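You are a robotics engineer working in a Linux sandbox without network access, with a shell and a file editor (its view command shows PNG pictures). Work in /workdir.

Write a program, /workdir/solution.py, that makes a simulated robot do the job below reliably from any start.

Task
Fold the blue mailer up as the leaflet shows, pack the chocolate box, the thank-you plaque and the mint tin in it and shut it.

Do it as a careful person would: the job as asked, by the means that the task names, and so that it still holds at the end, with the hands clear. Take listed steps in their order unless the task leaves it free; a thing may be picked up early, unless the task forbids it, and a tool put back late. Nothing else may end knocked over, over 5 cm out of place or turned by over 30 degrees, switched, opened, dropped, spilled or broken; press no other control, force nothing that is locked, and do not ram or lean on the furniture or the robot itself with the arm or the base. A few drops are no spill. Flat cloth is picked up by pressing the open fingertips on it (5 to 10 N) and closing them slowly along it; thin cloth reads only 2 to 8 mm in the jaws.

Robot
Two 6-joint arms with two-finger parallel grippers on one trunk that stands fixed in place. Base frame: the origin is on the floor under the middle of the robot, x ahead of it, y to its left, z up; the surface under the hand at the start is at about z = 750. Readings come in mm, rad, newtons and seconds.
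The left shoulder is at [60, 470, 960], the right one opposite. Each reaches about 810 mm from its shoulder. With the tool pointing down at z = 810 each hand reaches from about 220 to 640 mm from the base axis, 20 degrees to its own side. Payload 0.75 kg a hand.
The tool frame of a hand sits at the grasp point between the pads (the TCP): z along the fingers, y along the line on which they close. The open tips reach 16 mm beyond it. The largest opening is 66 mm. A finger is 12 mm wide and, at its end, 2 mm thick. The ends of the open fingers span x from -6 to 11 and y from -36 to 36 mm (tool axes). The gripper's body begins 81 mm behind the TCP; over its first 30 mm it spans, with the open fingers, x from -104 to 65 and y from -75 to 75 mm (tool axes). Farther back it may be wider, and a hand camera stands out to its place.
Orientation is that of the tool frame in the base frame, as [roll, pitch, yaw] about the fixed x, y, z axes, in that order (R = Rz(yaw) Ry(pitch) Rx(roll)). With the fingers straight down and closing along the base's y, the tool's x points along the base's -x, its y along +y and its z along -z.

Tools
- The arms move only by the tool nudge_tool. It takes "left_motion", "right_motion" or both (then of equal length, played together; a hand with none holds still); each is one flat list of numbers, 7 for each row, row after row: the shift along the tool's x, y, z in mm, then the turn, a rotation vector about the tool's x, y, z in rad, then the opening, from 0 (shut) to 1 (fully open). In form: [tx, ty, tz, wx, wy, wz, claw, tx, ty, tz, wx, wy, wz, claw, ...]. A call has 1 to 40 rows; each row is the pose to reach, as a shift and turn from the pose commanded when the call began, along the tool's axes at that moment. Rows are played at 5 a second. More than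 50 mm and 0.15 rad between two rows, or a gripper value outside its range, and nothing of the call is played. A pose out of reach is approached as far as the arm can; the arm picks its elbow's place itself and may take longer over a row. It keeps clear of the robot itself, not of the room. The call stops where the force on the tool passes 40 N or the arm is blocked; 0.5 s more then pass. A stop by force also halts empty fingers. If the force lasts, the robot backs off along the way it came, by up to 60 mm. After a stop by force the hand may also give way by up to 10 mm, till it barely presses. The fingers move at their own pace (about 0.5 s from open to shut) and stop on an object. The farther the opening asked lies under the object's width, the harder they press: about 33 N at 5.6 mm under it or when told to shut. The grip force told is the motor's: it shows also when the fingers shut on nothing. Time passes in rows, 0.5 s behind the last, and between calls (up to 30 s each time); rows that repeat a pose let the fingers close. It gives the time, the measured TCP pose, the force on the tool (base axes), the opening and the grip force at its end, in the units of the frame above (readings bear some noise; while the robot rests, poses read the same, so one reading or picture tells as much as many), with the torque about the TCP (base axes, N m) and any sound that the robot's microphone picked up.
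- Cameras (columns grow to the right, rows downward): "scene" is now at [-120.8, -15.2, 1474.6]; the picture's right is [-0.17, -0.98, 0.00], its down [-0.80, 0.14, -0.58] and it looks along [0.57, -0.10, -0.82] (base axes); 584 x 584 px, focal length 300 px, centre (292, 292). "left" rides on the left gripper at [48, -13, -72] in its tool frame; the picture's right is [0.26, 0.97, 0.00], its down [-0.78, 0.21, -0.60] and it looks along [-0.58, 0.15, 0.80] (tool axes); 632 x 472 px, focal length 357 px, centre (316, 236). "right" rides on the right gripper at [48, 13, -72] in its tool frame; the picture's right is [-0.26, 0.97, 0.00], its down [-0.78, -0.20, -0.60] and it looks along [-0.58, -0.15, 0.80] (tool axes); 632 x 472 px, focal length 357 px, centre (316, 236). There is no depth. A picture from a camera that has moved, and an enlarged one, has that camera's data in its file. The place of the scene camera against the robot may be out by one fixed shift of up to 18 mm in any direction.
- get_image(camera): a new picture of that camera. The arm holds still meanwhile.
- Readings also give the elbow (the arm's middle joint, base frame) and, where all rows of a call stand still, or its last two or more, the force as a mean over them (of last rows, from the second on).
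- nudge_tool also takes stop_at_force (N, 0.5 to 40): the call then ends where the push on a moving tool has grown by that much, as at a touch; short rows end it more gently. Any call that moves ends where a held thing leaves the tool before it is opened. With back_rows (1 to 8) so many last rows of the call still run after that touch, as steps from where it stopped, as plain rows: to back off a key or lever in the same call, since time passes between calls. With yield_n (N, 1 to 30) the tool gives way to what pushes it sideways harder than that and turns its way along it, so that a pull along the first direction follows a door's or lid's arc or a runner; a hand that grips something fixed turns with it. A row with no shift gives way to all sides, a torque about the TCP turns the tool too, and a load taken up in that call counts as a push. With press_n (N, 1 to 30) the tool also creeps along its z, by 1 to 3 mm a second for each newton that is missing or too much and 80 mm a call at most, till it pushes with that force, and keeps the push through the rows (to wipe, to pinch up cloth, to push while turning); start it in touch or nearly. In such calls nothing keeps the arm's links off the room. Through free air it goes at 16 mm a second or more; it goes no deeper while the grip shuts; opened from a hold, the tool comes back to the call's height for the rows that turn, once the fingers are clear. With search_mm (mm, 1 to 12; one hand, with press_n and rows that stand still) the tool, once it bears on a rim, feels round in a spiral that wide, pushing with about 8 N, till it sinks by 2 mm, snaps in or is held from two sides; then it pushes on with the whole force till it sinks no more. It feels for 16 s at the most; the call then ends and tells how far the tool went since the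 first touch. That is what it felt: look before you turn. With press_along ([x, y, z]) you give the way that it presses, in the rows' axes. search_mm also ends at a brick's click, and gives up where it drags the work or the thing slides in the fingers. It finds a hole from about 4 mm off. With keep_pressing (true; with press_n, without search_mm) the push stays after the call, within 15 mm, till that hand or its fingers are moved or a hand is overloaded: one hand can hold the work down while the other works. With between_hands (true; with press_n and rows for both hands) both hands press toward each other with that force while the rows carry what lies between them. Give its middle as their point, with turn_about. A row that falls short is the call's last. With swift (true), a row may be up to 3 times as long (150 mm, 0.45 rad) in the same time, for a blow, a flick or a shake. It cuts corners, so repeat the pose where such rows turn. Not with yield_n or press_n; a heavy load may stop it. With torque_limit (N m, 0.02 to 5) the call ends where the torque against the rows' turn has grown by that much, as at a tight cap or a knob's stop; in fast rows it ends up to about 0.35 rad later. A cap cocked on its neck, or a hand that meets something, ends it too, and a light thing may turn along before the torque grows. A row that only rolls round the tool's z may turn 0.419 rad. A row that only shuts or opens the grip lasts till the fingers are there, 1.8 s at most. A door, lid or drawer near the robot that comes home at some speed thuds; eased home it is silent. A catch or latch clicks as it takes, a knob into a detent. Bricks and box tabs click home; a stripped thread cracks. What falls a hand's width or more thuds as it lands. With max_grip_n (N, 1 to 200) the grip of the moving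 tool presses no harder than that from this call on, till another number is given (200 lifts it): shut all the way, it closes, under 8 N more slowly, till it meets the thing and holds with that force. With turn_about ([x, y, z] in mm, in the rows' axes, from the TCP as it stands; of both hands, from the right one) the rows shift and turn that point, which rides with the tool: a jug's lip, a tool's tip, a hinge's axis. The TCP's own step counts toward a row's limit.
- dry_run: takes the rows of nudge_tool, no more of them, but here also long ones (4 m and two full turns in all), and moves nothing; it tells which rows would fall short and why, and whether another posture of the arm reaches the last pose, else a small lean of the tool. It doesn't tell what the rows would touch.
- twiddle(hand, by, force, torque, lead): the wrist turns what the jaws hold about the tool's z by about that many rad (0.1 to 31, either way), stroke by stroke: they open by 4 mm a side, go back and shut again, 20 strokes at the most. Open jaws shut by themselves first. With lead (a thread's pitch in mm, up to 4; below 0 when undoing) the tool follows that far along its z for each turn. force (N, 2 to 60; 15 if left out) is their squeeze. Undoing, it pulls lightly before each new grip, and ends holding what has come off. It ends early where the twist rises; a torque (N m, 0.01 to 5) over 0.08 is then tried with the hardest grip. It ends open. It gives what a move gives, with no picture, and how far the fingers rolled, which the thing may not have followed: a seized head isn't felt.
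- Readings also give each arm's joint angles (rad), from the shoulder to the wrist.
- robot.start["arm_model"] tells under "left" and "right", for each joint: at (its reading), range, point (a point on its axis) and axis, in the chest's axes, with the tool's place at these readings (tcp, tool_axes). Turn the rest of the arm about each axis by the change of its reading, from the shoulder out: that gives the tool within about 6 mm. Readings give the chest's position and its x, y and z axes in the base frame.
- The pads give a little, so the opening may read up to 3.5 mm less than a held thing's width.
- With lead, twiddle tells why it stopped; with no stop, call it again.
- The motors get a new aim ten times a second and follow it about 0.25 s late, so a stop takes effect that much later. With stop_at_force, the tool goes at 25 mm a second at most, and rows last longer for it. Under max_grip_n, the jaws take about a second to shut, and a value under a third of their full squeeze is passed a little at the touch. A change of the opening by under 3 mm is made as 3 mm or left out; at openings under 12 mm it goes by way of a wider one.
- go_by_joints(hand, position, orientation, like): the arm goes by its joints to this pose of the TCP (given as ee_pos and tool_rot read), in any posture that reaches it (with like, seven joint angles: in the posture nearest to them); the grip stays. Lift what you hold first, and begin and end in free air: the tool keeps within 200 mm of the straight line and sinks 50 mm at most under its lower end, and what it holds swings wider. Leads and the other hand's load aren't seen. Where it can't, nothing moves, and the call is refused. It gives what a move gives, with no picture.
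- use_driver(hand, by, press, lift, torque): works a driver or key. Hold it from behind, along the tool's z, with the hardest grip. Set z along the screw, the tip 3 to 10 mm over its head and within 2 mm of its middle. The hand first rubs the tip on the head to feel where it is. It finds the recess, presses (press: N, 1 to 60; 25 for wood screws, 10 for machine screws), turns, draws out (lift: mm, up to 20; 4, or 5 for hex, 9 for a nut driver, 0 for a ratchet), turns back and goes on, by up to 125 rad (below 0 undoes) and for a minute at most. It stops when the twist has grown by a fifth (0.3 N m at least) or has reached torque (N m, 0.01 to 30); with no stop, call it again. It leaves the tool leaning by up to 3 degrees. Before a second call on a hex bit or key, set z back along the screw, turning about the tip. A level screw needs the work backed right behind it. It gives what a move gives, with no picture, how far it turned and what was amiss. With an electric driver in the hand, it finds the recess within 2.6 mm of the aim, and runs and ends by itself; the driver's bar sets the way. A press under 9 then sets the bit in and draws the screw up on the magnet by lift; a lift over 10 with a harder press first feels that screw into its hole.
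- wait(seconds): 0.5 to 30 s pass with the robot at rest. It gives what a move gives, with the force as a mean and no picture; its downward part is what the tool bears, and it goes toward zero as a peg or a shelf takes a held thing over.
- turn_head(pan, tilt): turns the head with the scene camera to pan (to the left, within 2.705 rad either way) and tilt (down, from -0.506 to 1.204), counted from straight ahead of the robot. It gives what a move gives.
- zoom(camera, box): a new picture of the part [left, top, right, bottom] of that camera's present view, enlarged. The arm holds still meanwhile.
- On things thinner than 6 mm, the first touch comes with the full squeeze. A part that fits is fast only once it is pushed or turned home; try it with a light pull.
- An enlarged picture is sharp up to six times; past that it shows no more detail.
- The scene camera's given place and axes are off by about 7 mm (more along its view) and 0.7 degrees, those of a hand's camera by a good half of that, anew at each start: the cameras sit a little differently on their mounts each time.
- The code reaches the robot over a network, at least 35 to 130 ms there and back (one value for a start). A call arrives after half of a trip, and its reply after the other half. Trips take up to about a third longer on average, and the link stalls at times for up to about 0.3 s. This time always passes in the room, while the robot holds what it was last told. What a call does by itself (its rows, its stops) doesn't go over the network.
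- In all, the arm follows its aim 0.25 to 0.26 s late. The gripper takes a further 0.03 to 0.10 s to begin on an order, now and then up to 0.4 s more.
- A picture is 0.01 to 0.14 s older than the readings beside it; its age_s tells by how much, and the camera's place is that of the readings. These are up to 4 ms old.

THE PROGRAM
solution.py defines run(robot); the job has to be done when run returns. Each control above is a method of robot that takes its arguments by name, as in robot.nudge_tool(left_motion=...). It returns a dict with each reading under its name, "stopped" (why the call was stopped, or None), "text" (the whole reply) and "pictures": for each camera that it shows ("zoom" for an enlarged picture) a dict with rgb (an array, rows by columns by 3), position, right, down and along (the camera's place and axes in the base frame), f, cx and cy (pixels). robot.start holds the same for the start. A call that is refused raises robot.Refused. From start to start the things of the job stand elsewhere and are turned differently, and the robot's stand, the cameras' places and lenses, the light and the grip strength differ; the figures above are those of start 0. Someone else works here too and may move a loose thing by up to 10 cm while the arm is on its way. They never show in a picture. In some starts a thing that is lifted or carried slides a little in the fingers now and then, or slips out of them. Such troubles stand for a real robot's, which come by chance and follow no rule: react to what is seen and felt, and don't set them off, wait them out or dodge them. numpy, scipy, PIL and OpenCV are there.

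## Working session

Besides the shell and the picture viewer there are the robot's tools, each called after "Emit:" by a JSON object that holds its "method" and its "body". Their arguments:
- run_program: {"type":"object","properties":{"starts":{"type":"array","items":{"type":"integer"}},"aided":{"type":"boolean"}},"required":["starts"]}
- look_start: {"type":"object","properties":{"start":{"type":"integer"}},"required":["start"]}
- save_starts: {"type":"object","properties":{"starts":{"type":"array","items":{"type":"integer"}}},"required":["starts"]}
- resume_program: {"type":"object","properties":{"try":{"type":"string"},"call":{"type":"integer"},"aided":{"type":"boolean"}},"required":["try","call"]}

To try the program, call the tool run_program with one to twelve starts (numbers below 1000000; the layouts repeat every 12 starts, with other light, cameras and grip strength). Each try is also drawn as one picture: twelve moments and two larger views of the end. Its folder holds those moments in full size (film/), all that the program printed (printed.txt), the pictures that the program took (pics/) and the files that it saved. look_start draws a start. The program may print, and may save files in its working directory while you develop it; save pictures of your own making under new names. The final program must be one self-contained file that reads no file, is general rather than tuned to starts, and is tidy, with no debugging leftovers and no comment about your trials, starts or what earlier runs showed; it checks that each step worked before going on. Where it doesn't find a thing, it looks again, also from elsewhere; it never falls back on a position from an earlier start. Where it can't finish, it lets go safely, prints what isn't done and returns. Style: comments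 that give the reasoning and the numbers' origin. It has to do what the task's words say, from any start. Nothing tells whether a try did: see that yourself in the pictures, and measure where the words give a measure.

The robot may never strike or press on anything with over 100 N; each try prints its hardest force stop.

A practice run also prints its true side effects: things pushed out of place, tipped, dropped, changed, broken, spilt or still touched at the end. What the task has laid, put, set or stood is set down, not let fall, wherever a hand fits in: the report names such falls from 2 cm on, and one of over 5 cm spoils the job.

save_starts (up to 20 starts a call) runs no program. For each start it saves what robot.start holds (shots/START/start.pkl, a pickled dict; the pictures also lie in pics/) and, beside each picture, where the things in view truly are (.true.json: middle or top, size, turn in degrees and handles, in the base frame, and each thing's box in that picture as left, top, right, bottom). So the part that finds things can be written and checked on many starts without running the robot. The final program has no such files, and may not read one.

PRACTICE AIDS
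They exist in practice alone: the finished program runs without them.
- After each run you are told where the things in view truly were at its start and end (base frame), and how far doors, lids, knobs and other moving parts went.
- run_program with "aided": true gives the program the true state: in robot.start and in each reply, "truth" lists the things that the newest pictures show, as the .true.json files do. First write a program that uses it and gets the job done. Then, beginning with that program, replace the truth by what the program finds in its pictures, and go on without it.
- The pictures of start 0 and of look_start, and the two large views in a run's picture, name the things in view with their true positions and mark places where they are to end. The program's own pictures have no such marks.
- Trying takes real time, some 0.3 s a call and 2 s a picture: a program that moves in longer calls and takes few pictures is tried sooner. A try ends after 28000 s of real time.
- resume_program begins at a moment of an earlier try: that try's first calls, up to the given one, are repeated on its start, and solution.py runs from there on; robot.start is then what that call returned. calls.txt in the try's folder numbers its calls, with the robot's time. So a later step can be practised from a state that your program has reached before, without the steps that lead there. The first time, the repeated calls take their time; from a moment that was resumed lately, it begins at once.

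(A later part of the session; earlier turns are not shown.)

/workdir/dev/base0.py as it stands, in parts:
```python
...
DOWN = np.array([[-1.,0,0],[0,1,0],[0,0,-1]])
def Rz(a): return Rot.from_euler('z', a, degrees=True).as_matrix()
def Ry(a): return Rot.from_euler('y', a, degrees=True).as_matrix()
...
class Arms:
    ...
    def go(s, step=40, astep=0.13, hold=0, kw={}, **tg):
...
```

```bash
cd /workdir; ls -R runs/002_start2; cut -c1-400 runs/002_start2/printed.txt; cat runs/002_start2/calls.txt | cut -c1-300
```

```text
runs/002_start2:
calls.txt
film
film.png
pics
printed.txt
solution.py

runs/002_start2/film:
00_0s.png
01_0s.png
02_4s.png
03_4s.png
04_4s.png
05_4s.png
06_10s.png
07_10s.png
08_10s.png
09_10s.png
10_12s.png
11_12s.png

runs/002_start2/pics:
000_left.json
000_left.png
000_right.json
000_right.png
000_scene.json
000_scene.png
003_scene.json
003_scene.png
004_zoom.json
004_zoom.png
006_left.json
006_left.png
008_left.json
008_left.png
011_left.json
011_left.png
013_left.json
013_left.png
['Refused', 'start']
left cmd [ 250.  480. 1000.] err [ 3.7 -0.1  0. ] rot [-0.8 -0.4 -0.1] F [6.1, 0.4, 2.3] None
right cmd [ 330. -400. 1050.] err [ 2.6  1.1 -1.3] rot [0.1 0.  0.1] F [5.7, 1.6, 1.0] None
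time_s: 3.0
left_ee_pos: [253.7, 479.9, 1000.0]
left_tool_rot: [-3.128, 0.007, 3.14]
left_contact_force: [6.1, 0.4, 2.3]
left_torque: [0.01, -0.26, 0.02]
left_width: 66.0
left_finger_force: 0.1
left_joint angles: [-0.066, -0.541, 0.0, 2.274, 0.016, 1.405, -0.072]
left_elbow: [-43.1, 462.9, 1248.1]
right_ee_pos: [332.6, -398.9, 1048.7]
right_tool_rot: [3.14, 0.0, -3.14]
right_contact_force: [5.7, 1.6, 1.0]
right_torque: [0.0, -0.14, -0.04]
right_width: 66.0
right_finger_force: 0.1
right_joint angles: [0.255, -0.255, 0.0, 1.881, 0.002, 1.515, 0.251]
right_elbow: [42.9, -474.1, 1264.9]
left joints allow a turn about the tool's z of: [2.967, -3.142]
right joints allow a turn about the tool's z of: [2.793, -3.316]
chest position: [-0.0, 0.0, 960.1]
chest axes: [[1.0, 0.0, 0.0], [0.0, 1.0, 0.0], [0.0, 0.0, 1.0]]
head pan, tilt: [0.017, 0.833]
dict_keys(['stopped', 'text', 'time_s', 'left_ee_pos', 'left_tool_rot', 'left_contact_force', 'left_torque', 'left_width', 'left_finger_force', 'left_joint angles', 'left_elbow', 'right_ee_pos', 'right_tool_rot', 'right_contact_force', 'right_torque', 'right_width', 'right_finger_force', 'right_joint angles', 'right_elbow', "left joints allow a turn about the tool's z of", "right joints allow a tu
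time_s: 4.3
left_ee_pos: [253.2, 479.9, 999.9]
left_tool_rot: [-3.126, 0.007, 3.14]
left_contact_force: [5.3, -0.2, 1.4]
left_torque: [0.09, -0.19, 0.0]
left_width: 66.0
left_finger_force: 0.1
left_joint angles: [-0.068, -0.543, 0.0, 2.274, 0.016, 1.405, -0.072]
left_elbow: [-43.8, 463.0, 1248.1]
right_ee_pos: [332.3, -399.0, 1048.6]
right_tool_rot: [3.14, -0.002, -3.14]
right_contact_force: [6.2, 1.8, 1.7]
right_torque: [-0.02, -0.16, -0.03]
right_width: 66.0
right_finger_force: 0.0
right_joint angles: [0.253, -0.255, 0.0, 1.881, 0.002, 1.517, 0.251]
right_elbow: [42.9, -474.1, 1264.9]
chest position: [-0.0, 0.0, 960.1]
chest axes: [[1.0, 0.0, 0.0], [0.0, 1.0, 0.0], [0.0, 0.0, 1.0]]
head pan, tilt: [0.349, 0.702] dict_keys([])
taken
left cmd [ 480.  300. 1000.] err [-5.4  4.   0.3] rot [-0.6  0.7  0.2] F [-7.2, 1.6, -1.4] None
left cmd [540. 300. 960.] err [-5.3  2.6 -1. ] rot [-0.8  0.9  0. ] F [-8.1, 3.5, -1.0] None
left cmd [ 330.    0. 1050.] err [ 51.7  69.6 -24.9] rot [ -0.8 -13.6   0.4] F [-6.8, 5.1, -4.5] None
left cmd [ 250.  -30. 1050.] err [ 54.3  69.6 -47.5] rot [  0.3 -13.5  -0.4] F [12.0, -15.1, 4.6] None
time_s: 11.7
left_ee_pos: [304.3, 39.6, 1002.5]
left_tool_rot: [3.136, -0.375, 3.138]
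left_contact_force: [12.0, -15.1, 4.6]
left_torque: [0.13, 0.04, -0.05]
left_width: 0.0
left_finger_force: 22.6
left_joint angles: [0.935, 0.696, 0.0, 0.754, 0.316, 1.911, 1.004]
left_elbow: [201.0, 277.9, 1152.2]
right_ee_pos: [331.5, -399.3, 1048.4]
right_tool_rot: [3.14, -0.003, -3.14]
right_contact_force: [3.7, 1.6, 1.4]
right_torque: [-0.03, -0.14, 0.02]
right_width: 66.0
right_finger_force: 0.1
right_joint angles: [0.253, -0.257, 0.0, 1.885, 0.003, 1.517, 0.25]
right_elbow: [41.9, -475.1, 1265.0]
left joints allow a turn about the tool's z of: [4.014, -1.92]
chest position: [-0.0, 0.0, 960.1]
chest axes: [[1.0, 0.0, 0.0], [0.0, 1.0, 0.0], [0.0, 0.0, 1.0]]
head pan, tilt: [0.349, 0.702]
[{'name': 'blue mailer', 'centre': [346.0, -65.0, 751.0], 'size': [196.0, 113.0, 3.0], 'yaw': -74.0, 'tilt': 0, 'foot_top_z': [750.0, 753.0]}, {'name': 'chocolate box', 'centre': [434.0, 375.0, 758.0], 'size': [110.0, 50.0, 17.0], 'yaw': -63.0, 'tilt': 0, 'foot_top_z': [750.0, 767.0]}, {'name': 'blue mailer inside', 'top': [350.0, -64.0, 753.0], 'size': [152.0, 86.0], 'yaw': -74.0}, {'name': 'than
1 3.0 s nudge_tool
2 4.3 s turn_head
3 4.3 s get_image
4 4.4 s zoom
5 6.6 s nudge_tool
6 6.7 s get_image
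7 7.8 s nudge_tool
8 7.8 s get_image
9 10.4 s nudge_tool
10 10.5 s get_image
11 11.7 s nudge_tool
12 11.8 s get_image
```

View /workdir/runs/002_start2/film.png

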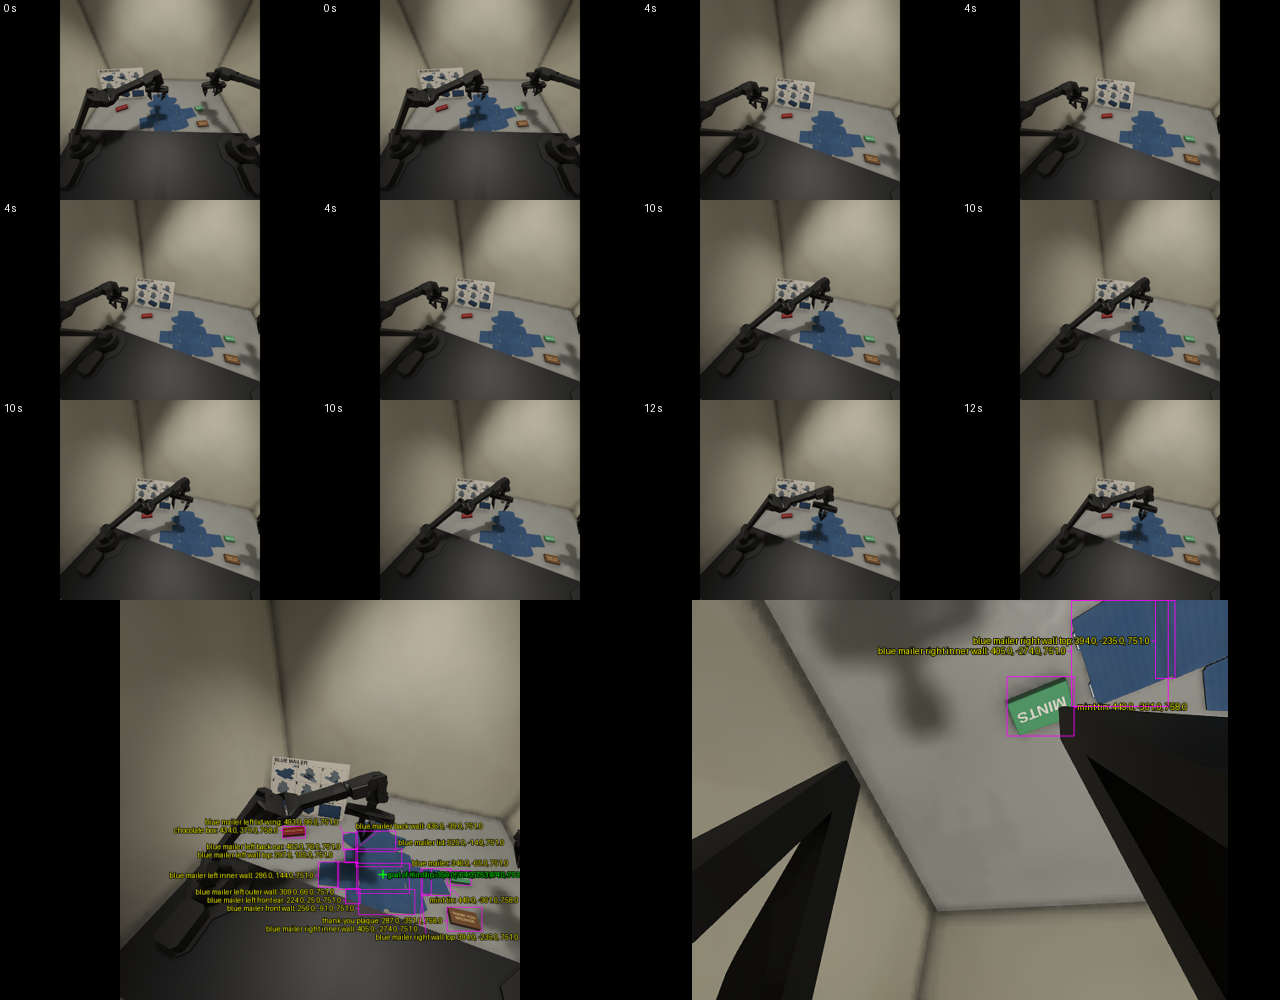

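View /workdir/runs/002_start2/pics/004_zoom.png

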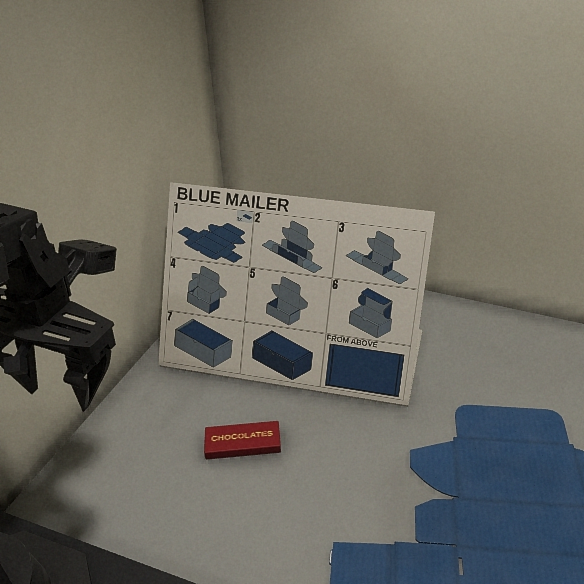

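View /workdir/runs/002_start2/pics/006_left.png

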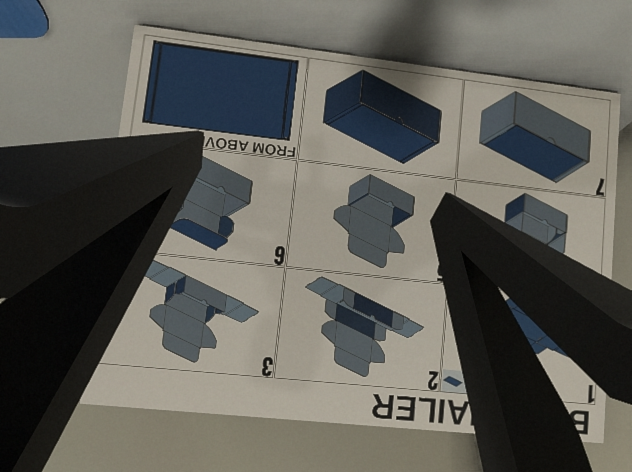

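View /workdir/runs/002_start2/pics/013_left.png

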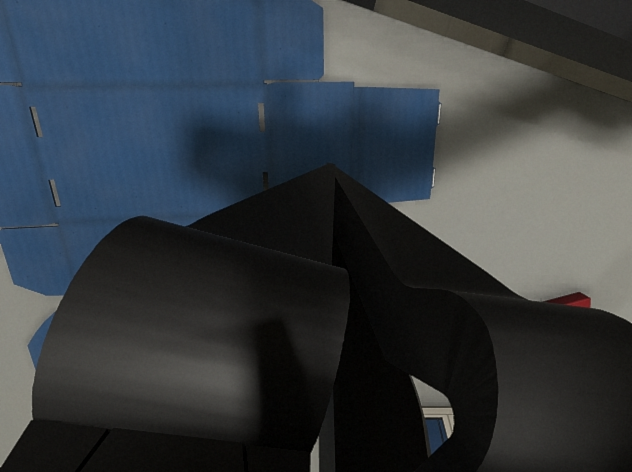

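```bash
cd /workdir; cat dev/base0.py > solution.py; cat >> solution.py <<'EOF'
def proj(p,X):
    d=np.array(X)-p['position']; z=d@p['along']
    return np.array([p['cx']+p['f']*(d@p['right'])/z, p['cy']+p['f']*(d@p['down'])/z])
def run(robot):
    A = Arms(robot)
    r = A.go(left=([250,480,1000],DOWN,1), right=([330,-400,1050],DOWN,1))
    r = robot.turn_head(pan=0.35, tilt=0.7)
    # leaflet panels
    robot.zoom(camera='scene', box=[215,228,340,325])
    r = robot.turn_head(pan=0., tilt=0.95)
    p = robot.get_image(camera='scene')['pictures']['scene']
    c = proj(p,[400,-50,750])
    robot.zoom(camera='scene', box=[c[0]-110,c[1]-110,c[0]+110,c[1]+110])
    for dx,dy in [(60,0),(-60,0),(0,-50),(0,40)]:
        robot.zoom(camera='scene', box=[c[0]+dx-45,c[1]+dy-45,c[0]+dx+45,c[1]+dy+45])
    r = A.go(left=([470,330,1010],Ry(-5)@DOWN,1))
    robot.get_image(camera='left')
    r = A.go(left=([470,330,1010],Ry(-35)@DOWN,1))
    robot.get_image(camera='left')
    r = A.go(left=([500,330,1030],Ry(-50)@DOWN,1))
    robot.get_image(camera='left')
    robot.zoom(camera='left', box=[100,0,350,190])
    robot.zoom(camera='left', box=[330,0,580,190])
EOF
```

```text
(no output)
```

Emit:
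{"method": "run_program", "body": {"starts": [2]}}

```text
start 2: the program ran to its end; ended at 11 s after 18 calls; force stops 0; side effects: none; picture: runs/003_start2/film.png
truly, at the start (base frame, mm): blue mailer middle [346.0, -65.0, 751.0], turned -74.0 degrees; chocolate box middle [434.0, 375.0, 758.0], turned -63.0 degrees; blue mailer inside top [350.0, -64.0, 753.0], turned -74.0 degrees; thank-you plaque middle [287.0, -351.0, 758.0], turned -83.0 degrees; mint tin middle [449.0, -361.0, 758.0], turned -79.0 degrees; blue mailer left outer wall middle [309.0, 66.0, 751.0], turned to -0.0 degrees (shut 90.0, open 0.0); blue mailer left back ear middle [402.0, 76.0, 751.0], turned to 0.0 degrees (shut 90.0, open 0.0); blue mailer right inner wall middle [405.0, -274.0, 751.0], turned to 0.0 degrees (shut 90.0, open 0.0); blue mailer left wall top middle [297.0, 105.0, 751.0], turned to 0.0 degrees (shut 90.0, open 0.0); blue mailer back wall middle [436.0, -39.0, 751.0], turned to -0.0 degrees (shut 90.0, open 0.0); blue mailer right wall top middle [394.0, -235.0, 751.0], turned to 0.0 degrees (shut 90.0, open 0.0); blue mailer left inner wall middle [286.0, 144.0, 751.0], turned to 0.0 degrees (shut 90.0, open 0.0); blue mailer left front ear middle [224.0, 25.0, 751.0], turned to -0.0 degrees (shut 90.0, open 0.0); blue mailer left lid wing middle [493.0, 96.0, 751.0], turned to 0.0 degrees (shut 90.0, open 0.0); blue mailer front wall middle [256.0, -91.0, 751.0], turned to -0.0 degrees (shut 90.0, open 0.0); blue mailer right outer wall middle [383.0, -196.0, 751.0], turned to -0.0 degrees (shut 90.0, open 0.0)
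truly, at the end (base frame, mm): blue mailer middle [346.0, -65.0, 751.0], turned -74.0 degrees; chocolate box middle [434.0, 375.0, 758.0], turned -63.0 degrees; blue mailer inside top [350.0, -64.0, 753.0], turned -74.0 degrees; thank-you plaque middle [287.0, -351.0, 758.0], turned -83.0 degrees; mint tin middle [449.0, -361.0, 758.0], turned -79.0 degrees; mailer leaflet middle [657.0, 387.0, 883.0], turned -82.0 degrees; blue mailer right inner wall middle [405.0, -274.0, 751.0], turned to 0.0 degrees (shut 90.0, open 0.0); blue mailer right wall top middle [394.0, -235.0, 751.0], turned to 0.0 degrees (shut 90.0, open 0.0); blue mailer left lid wing middle [493.0, 96.0, 751.0], turned to 0.0 degrees (shut 90.0, open 0.0); blue mailer right front ear middle [290.0, -206.0, 751.0], turned to -0.0 degrees (shut 90.0, open 0.0); blue mailer right outer wall middle [383.0, -196.0, 751.0], turned to -0.0 degrees (shut 90.0, open 0.0); blue mailer left back ear middle [402.0, 76.0, 751.0], turned to 0.0 degrees (shut 90.0, open 0.0); blue mailer left inner wall middle [286.0, 144.0, 751.0], turned to 0.0 degrees (shut 90.0, open 0.0); blue mailer left wall top middle [297.0, 105.0, 751.0], turned to 0.0 degrees (shut 90.0, open 0.0); blue mailer right back ear middle [468.0, -155.0, 751.0], turned to 0.0 degrees (shut 90.0, open 0.0); blue mailer left outer wall middle [309.0, 66.0, 751.0], turned to -0.0 degrees (shut 90.0, open 0.0)
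truly, parts that move: blue mailer left outer wall turns from 90 (shut) to 0 (open) degrees: -0 at the start, -0 to -0 on the way, -0 at the end; blue mailer left back ear turns from 90 (shut) to 0 (open) degrees: 0 at the start, 0 to 0 on the way, 0 at the end; blue mailer right inner wall turns from 90 (shut) to 0 (open) degrees: 0 at the start, 0 to 0 on the way, 0 at the end; blue mailer left wall top turns from 90 (shut) to 0 (open) degrees: 0 at the start, 0 to 0 on the way, 0 at the end; blue mailer back wall turns from 90 (shut) to 0 (open) degrees: -0 at the start, -0 to -0 on the way, -0 at the end; blue mailer right wall top turns from 90 (shut) to 0 (open) degrees: 0 at the start, 0 to 0 on the way, 0 at the end; blue mailer left inner wall turns from 90 (shut) to 0 (open) degrees: 0 at the start, 0 to 0 on the way, 0 at the end; blue mailer left front ear turns from 90 (shut) to 0 (open) degrees: -0 at the start, -0 to -0 on the way, -0 at the end
left cmd [ 250.  480. 1000.] err [ 3.2 -0.4 -0.1] rot [-1.  -0.5 -0. ] F [5.9, 0.5, 2.3] None
right cmd [ 330. -400. 1050.] err [ 3.   0.9 -1.4] rot [0.1 0.  0.2] F [5.7, 1.6, 1.0] None
left cmd [ 470.  330. 1010.] err [-1.8  5.4  0.4] rot [-1.   0.3 -0.1] F [-8.0, 3.1, -3.3] None
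left cmd [ 470.  330. 1010.] err [ 0.8  1.1 -3.4] rot [-0.9  0.9  0.3] F [7.2, -3.6, 0.9] None
left cmd [ 500.  330. 1030.] err [ 0.6  1.8 -3.9] rot [-0.6  1.   0.5] F [7.2, -3.8, 0.8] None
```

```bash
cd /workdir/runs/003_start2/pics; ls *.png; python3 -c "
from PIL import Image
import glob
z=sorted(glob.glob('*zoom.png'))
print([(f,Image.open(f).size) for f in z])
Image.open(z[0]).resize((1400,int(1400*Image.open(z[0]).size[1]/Image.open(z[0]).size[0])),Image.LANCZOS).save('/tmp/a.png')
W=Image.new('RGB',(584*3,584*2))
for i,f in enumerate(z[1:6]): W.paste(Image.open(f),((i%3)*584,(i//3)*584))
W.save('/tmp/b.png')
l=sorted(glob.glob('*left.png'))[1:]+z[6:]
W=Image.new('RGB',(632*3,480*2))
for i,f in enumerate(l): W.paste(Image.open(f).rotate(180),((i%3)*632,(i//3)*480))
W.save('/tmp/c.png')
"
```

```text
000_left.png
000_right.png
000_scene.png
003_zoom.png
006_scene.png
007_zoom.png
008_zoom.png
009_zoom.png
010_zoom.png
011_zoom.png
013_left.png
015_left.png
018_left.png
019_zoom.png
020_zoom.png
[('003_zoom.png', (584, 584)), ('007_zoom.png', (584, 584)), ('008_zoom.png', (584, 584)), ('009_zoom.png', (584, 584)), ('010_zoom.png', (584, 584)), ('011_zoom.png', (584, 584)), ('019_zoom.png', (632, 472)), ('020_zoom.png', (632, 472))]
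```

View /tmp/a.png

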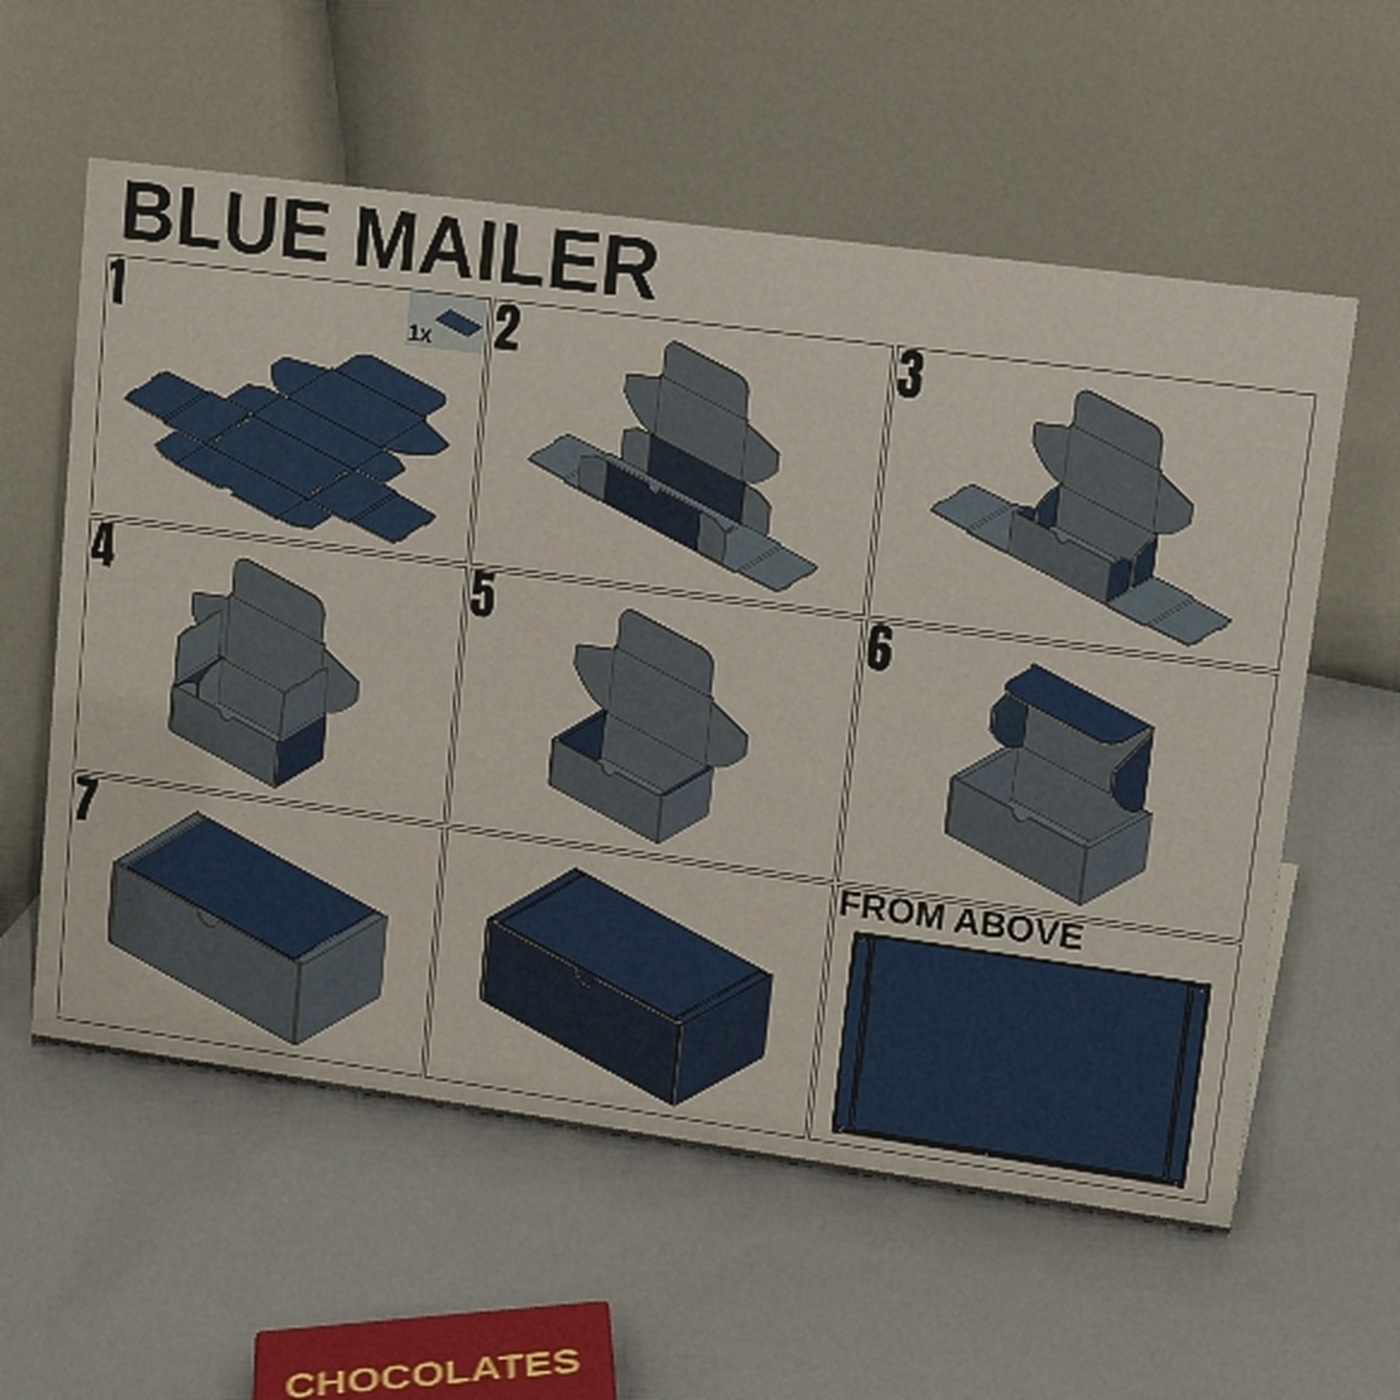

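View /tmp/b.png

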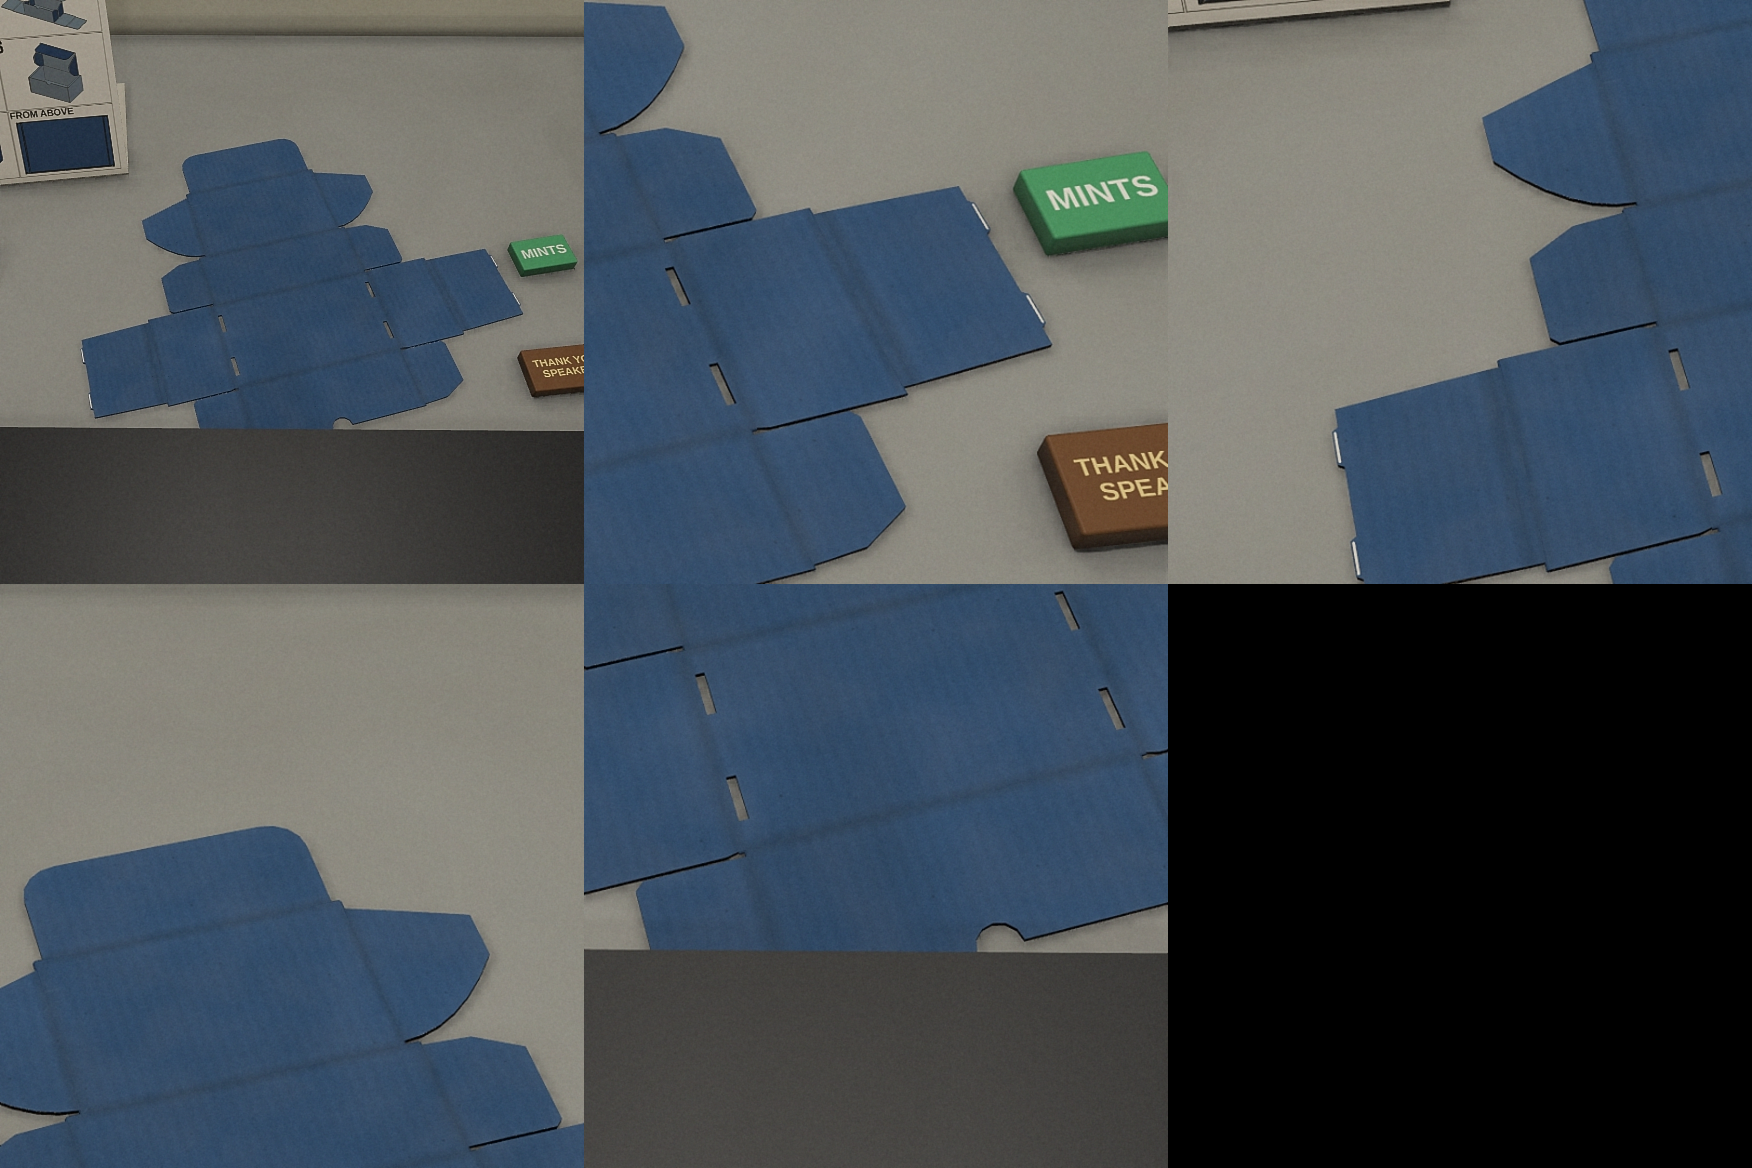

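View /tmp/c.png

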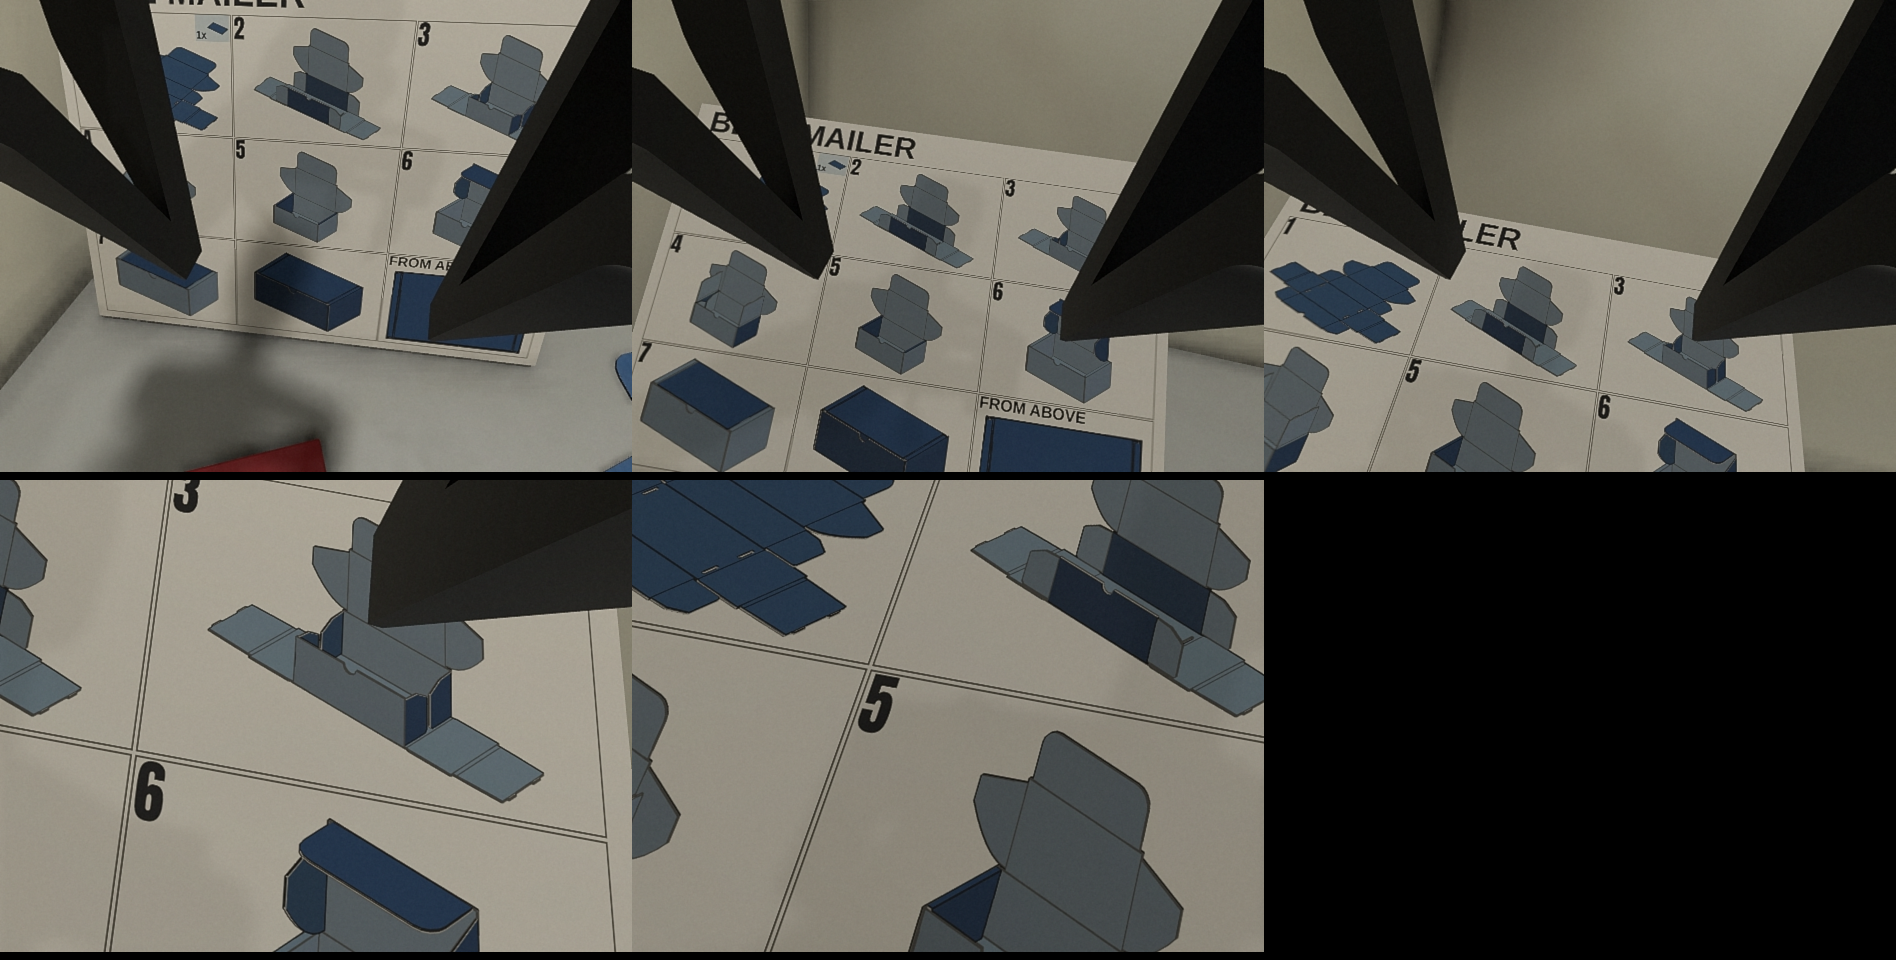

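```bash
cd /workdir; which gcc cc g++ clang; cat > dev/geom.py <<'EOF'
import json,numpy as np
# flat geometry from the true pivots, averaged over the layouts
from collections import defaultdict
from scipy.optimize import least_squares
D=defaultdict(list)
for i in range(12):
    T={}
    for c in ['scene','left','right']:
        for t in json.load(open(f'shots/{i}/pics/000_{c}.true.json'))['things']: T[t['name']]=t
    b=T['blue mailer']; 
    a=np.radians(b['yaw']+90)
    # refine yaw from the two inner walls
    if 'blue mailer left inner wall' in T and 'blue mailer right inner wall' in T:
        d=np.array(T['blue mailer left inner wall']['centre'])-T['blue mailer right inner wall']['centre']; a=np.arctan2(-d[0],d[1])
    R=np.array([[np.cos(a),np.sin(a)],[-np.sin(a),np.cos(a)]])
    for n,t in T.items():
        if 'pivot' in t:
            for k in ('centre','pivot'): D[n,k].append(R@(np.array(t[k][:2])-b['centre'][:2]))
            if 'handles' in t: D[n,'h'].append(R@(np.array(t['handles'][0][:2])-b['centre'][:2]))
for k in sorted(D): print(k,len(D[k]),np.mean(D[k],0).round(1),np.std(D[k],0).round(1))
EOF
python3 dev/geom.py
```

```text
('blue mailer back wall', 'centre') 11 [94.1  0. ] [0.3 0.2]
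('blue mailer back wall', 'pivot') 11 [56.4 -0.1] [0.3 0.3]
('blue mailer front wall', 'centre') 8 [-94.   -0.1] [0.4 0.2]
('blue mailer front wall', 'pivot') 8 [-56.9  -0.1] [0.3 0.4]
('blue mailer left back ear', 'centre') 12 [ 92.6 120.2] [0.3 0.3]
('blue mailer left back ear', 'h') 12 [ 88.7 139.2] [0.3 0.3]
('blue mailer left back ear', 'pivot') 12 [94.7 94.9] [0.2 0.4]
('blue mailer left front ear', 'centre') 8 [-92.7 120. ] [0.3 0.4]
('blue mailer left front ear', 'h') 8 [-88.8 139.2] [0.3 0.3]
('blue mailer left front ear', 'pivot') 8 [-94.8  94.7] [0.3 0.3]
('blue mailer left inner wall', 'centre') 12 [-2.00e-01  2.17e+02] [0.3 0.3]
('blue mailer left inner wall', 'h') 12 [-2.000e-01  2.465e+02] [0.4 0.3]
('blue mailer left inner wall', 'pivot') 12 [ -0.3 180.1] [0.5 0.3]
('blue mailer left lid wing', 'centre') 8 [185.8 115. ] [0.4 0.4]
('blue mailer left lid wing', 'h') 8 [196.2 145.2] [0.3 0.5]
('blue mailer left lid wing', 'pivot') 8 [184.6  87.2] [0.4 0.3]
('blue mailer left outer wall', 'centre') 12 [  0.  135.9] [0.4 0.4]
('blue mailer left outer wall', 'pivot') 12 [-0.1 98.1] [0.5 0.3]
('blue mailer left wall top', 'centre') 12 [ -0.2 176.8] [0.4 0.3]
('blue mailer left wall top', 'pivot') 12 [-1.000e-01  1.733e+02] [0.3 0.4]
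('blue mailer lid', 'centre') 6 [186.4   0. ] [0.5 0.3]
('blue mailer lid', 'pivot') 6 [131.4   0.2] [0.5 0.4]
('blue mailer right back ear', 'centre') 10 [  92.6 -120.4] [0.4 0.4]
('blue mailer right back ear', 'h') 10 [  88.6 -139.4] [0.5 0.4]
('blue mailer right back ear', 'pivot') 10 [ 94.8 -94.9] [0.3 0.4]
('blue mailer right front ear', 'centre') 1 [ -92.9 -119.7] [0. 0.]
('blue mailer right front ear', 'h') 1 [ -88.7 -139.1] [0. 0.]
('blue mailer right front ear', 'pivot') 1 [-94.6 -94.8] [0. 0.]
('blue mailer right inner wall', 'centre') 8 [-2.00e-01 -2.17e+02] [0.3 0.4]
('blue mailer right inner wall', 'h') 8 [-2.000e-01 -2.463e+02] [0.3 0.4]
('blue mailer right inner wall', 'pivot') 8 [  -0.2 -180.1] [0.4 0.4]
('blue mailer right lid wing', 'centre') 6 [ 185.9 -115.2] [0.4 0.2]
('blue mailer right lid wing', 'h') 6 [ 195.9 -145.1] [0.4 0.4]
('blue mailer right lid wing', 'pivot') 6 [184.5 -87. ] [0.4 0.2]
('blue mailer right outer wall', 'centre') 10 [   0. -136.] [0.3 0.3]
('blue mailer right outer wall', 'pivot') 10 [ -0.2 -98.3] [0.4 0.4]
('blue mailer right wall top', 'centre') 8 [  -0.2 -176.9] [0.3 0.4]
('blue mailer right wall top', 'pivot') 8 [  -0.2 -173.4] [0.2 0.4]which: no gcc in (/usr/local/sbin:/usr/local/bin:/usr/sbin:/usr/bin:/sbin:/bin)
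which: no cc in (/usr/local/sbin:/usr/local/bin:/usr/sbin:/usr/bin:/sbin:/bin)
which: no g++ in (/usr/local/sbin:/usr/local/bin:/usr/sbin:/usr/bin:/sbin:/bin)
which: no clang in (/usr/local/sbin:/usr/local/bin:/usr/sbin:/usr/bin:/sbin:/bin)
```

```bash
cd /workdir; cat dev/base0.py > solution.py; cat >> solution.py <<'EOF'
def proj(p,X):
    d=np.array(X)-p['position']; z=d@p['along']
    return np.array([p['cx']+p['f']*(d@p['right'])/z, p['cy']+p['f']*(d@p['down'])/z])
def run(robot):
    A = Arms(robot); log=[]
    r = A.go(left=([250,480,1000],DOWN,1), right=([330,-400,1050],DOWN,1))
    r = robot.turn_head(pan=0., tilt=0.6)
    p = robot.get_image(camera='scene')['pictures']['scene']
    P=np.array([330,100,1150.])
    v=P-p['position']; v/=np.linalg.norm(v)
    z=np.array([0,-1.,0]); z-=v*(z@v); z/=np.linalg.norm(z)
    R=np.c_[-v,np.cross(z,-v),z]
    R=np.c_[np.cross(v,z),v,z]
    if R[2,0]>0: R=R@Rz(180)
    for roll in (0,90,-90):
      for c in (1,0):
        r=A.go(left=(P+z*70,R@Rz(roll),c),hold=4)
        q=proj(p,P)
        zz=robot.zoom(camera='scene',box=[q[0]-55,q[1]-55,q[0]+55,q[1]+55])
        log.append((r,zz))
    pickle.dump(log,open('log.pkl','wb'))
EOF
```

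```text
(no output)
```

Emit:
{"method": "run_program", "body": {"starts": [2]}}

```text
start 2: the program ran to its end; ended at 25 s after 15 calls; force stops 0; side effects: none; picture: runs/004_start2/film.png
truly, at the start (base frame, mm): blue mailer middle [346.0, -65.0, 751.0], turned -74.0 degrees; chocolate box middle [434.0, 375.0, 758.0], turned -63.0 degrees; blue mailer inside top [350.0, -64.0, 753.0], turned -74.0 degrees; thank-you plaque middle [287.0, -351.0, 758.0], turned -83.0 degrees; mint tin middle [449.0, -361.0, 758.0], turned -79.0 degrees; blue mailer left outer wall middle [309.0, 66.0, 751.0], turned to -0.0 degrees (shut 90.0, open 0.0); blue mailer left back ear middle [402.0, 76.0, 751.0], turned to 0.0 degrees (shut 90.0, open 0.0); blue mailer right inner wall middle [405.0, -274.0, 751.0], turned to 0.0 degrees (shut 90.0, open 0.0); blue mailer left wall top middle [297.0, 105.0, 751.0], turned to 0.0 degrees (shut 90.0, open 0.0); blue mailer back wall middle [436.0, -39.0, 751.0], turned to -0.0 degrees (shut 90.0, open 0.0); blue mailer right wall top middle [394.0, -235.0, 751.0], turned to 0.0 degrees (shut 90.0, open 0.0); blue mailer left inner wall middle [286.0, 144.0, 751.0], turned to 0.0 degrees (shut 90.0, open 0.0); blue mailer left front ear middle [224.0, 25.0, 751.0], turned to -0.0 degrees (shut 90.0, open 0.0); blue mailer left lid wing middle [493.0, 96.0, 751.0], turned to 0.0 degrees (shut 90.0, open 0.0); blue mailer front wall middle [256.0, -91.0, 751.0], turned to -0.0 degrees (shut 90.0, open 0.0); blue mailer right outer wall middle [383.0, -196.0, 751.0], turned to -0.0 degrees (shut 90.0, open 0.0)
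truly, at the end (base frame, mm): blue mailer middle [346.0, -65.0, 751.0], turned -74.0 degrees; chocolate box middle [434.0, 375.0, 758.0], turned -63.0 degrees; blue mailer inside top [350.0, -64.0, 753.0], turned -74.0 degrees; thank-you plaque middle [287.0, -351.0, 758.0], turned -83.0 degrees; mint tin middle [449.0, -361.0, 758.0], turned -79.0 degrees; blue mailer right inner wall middle [405.0, -274.0, 751.0], turned to 0.0 degrees (shut 90.0, open 0.0); blue mailer right wall top middle [394.0, -235.0, 751.0], turned to 0.0 degrees (shut 90.0, open 0.0); blue mailer right front ear middle [290.0, -206.0, 751.0], turned to -0.0 degrees (shut 90.0, open 0.0); blue mailer right outer wall middle [383.0, -196.0, 751.0], turned to -0.0 degrees (shut 90.0, open 0.0); blue mailer left outer wall middle [309.0, 66.0, 751.0], turned to -0.0 degrees (shut 90.0, open 0.0); blue mailer left wall top middle [297.0, 105.0, 751.0], turned to 0.0 degrees (shut 90.0, open 0.0); blue mailer left back ear middle [402.0, 76.0, 751.0], turned to 0.0 degrees (shut 90.0, open 0.0); blue mailer left front ear middle [224.0, 25.0, 751.0], turned to -0.0 degrees (shut 90.0, open 0.0); blue mailer left inner wall middle [286.0, 144.0, 751.0], turned to 0.0 degrees (shut 90.0, open 0.0); blue mailer back wall middle [436.0, -39.0, 751.0], turned to -0.0 degrees (shut 90.0, open 0.0); blue mailer front wall middle [256.0, -91.0, 751.0], turned to -0.0 degrees (shut 90.0, open 0.0)
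truly, parts that move: blue mailer left outer wall turns from 90 (shut) to 0 (open) degrees: -0 at the start, -0 to -0 on the way, -0 at the end; blue mailer left back ear turns from 90 (shut) to 0 (open) degrees: 0 at the start, 0 to 0 on the way, 0 at the end; blue mailer right inner wall turns from 90 (shut) to 0 (open) degrees: 0 at the start, 0 to 0 on the way, 0 at the end; blue mailer left wall top turns from 90 (shut) to 0 (open) degrees: 0 at the start, 0 to 0 on the way, 0 at the end; blue mailer back wall turns from 90 (shut) to 0 (open) degrees: -0 at the start, -0 to -0 on the way, -0 at the end; blue mailer right wall top turns from 90 (shut) to 0 (open) degrees: 0 at the start, 0 to 0 on the way, 0 at the end; blue mailer left inner wall turns from 90 (shut) to 0 (open) degrees: 0 at the start, 0 to 0 on the way, 0 at the end; blue mailer left front ear turns from 90 (shut) to 0 (open) degrees: -0 at the start, -0 to -0 on the way, -0 at the end
left cmd [ 250.  480. 1000.] err [ 3.8 -0.1 -0.1] rot [-1.  -0.3  0.2] F [6.0, 0.4, 2.3] None
right cmd [ 330. -400. 1050.] err [ 2.8  1.1 -2. ] rot [ 0.1 -0.1  0.1] F [5.8, 1.6, 0.9] None
left cmd [ 339.5   31.1 1142. ] err [ 0.5  3.5 -0.2] rot [0.1 0.2 0.6] F [-6.0, 5.3, -1.6] None
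left cmd [ 339.5   31.1 1142. ] err [0.  2.9 0.5] rot [ 0.1 -0.2  0.2] F [-5.6, 4.6, -1.7] None
left cmd [ 339.5   31.1 1142. ] err [0.2 2.2 2.7] rot [-0.5 -0.4  0.2] F [1.7, -0.9, 1.8] None
left cmd [ 339.5   31.1 1142. ] err [0.5 2.3 2.4] rot [-0.5 -0.6  0.4] F [2.2, -0.6, 2.2] None
left cmd [ 339.5   31.1 1142. ] err [-0.5  2.2  1.3] rot [-0.1 -0.4  0.1] F [-0.1, 0.3, -0.1] None
left cmd [ 339.5   31.1 1142. ] err [-0.5  2.2  1.3] rot [-0.1 -0.3  0.1] F [-0.2, 1.3, -0.3] None
```

```bash
cd /workdir; ls runs/004_start2; cat > dev/mont.py <<'EOF'
import sys,glob
from PIL import Image, ImageDraw
def mont(files,cols,out='/tmp/m.png',scale=1.0,gain=1.0):
    ims=[Image.open(f).convert('RGB') for f in files]
    w=max(i.size[0] for i in ims);h=max(i.size[1] for i in ims)
    w2,h2=int(w*scale),int(h*scale)
    W=Image.new('RGB',(w2*cols,h2*((len(ims)+cols-1)//cols)))
    for k,(i,f) in enumerate(zip(ims,files)):
        i=i.resize((int(i.size[0]*scale),int(i.size[1]*scale)),Image.LANCZOS)
        if gain!=1: i=i.point(lambda v:int(255*(v/255)**(1/gain)))
        ImageDraw.Draw(i).text((3,3),f.split('/')[-1],fill=(255,255,0))
        W.paste(i,((k%cols)*w2,(k//cols)*h2))
    W.save(out)
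if __name__=='__main__':
    cols=int(sys.argv[1]);scale=float(sys.argv[2]);gain=float(sys.argv[3])
    mont(sys.argv[4:],cols,scale=scale,gain=gain)
EOF
python3 dev/mont.py 3 1 1.8 runs/004_start2/pics/*zoom.png
```

```text
calls.txt
film
film.png
log.pkl
pics
printed.txt
solution.py
```

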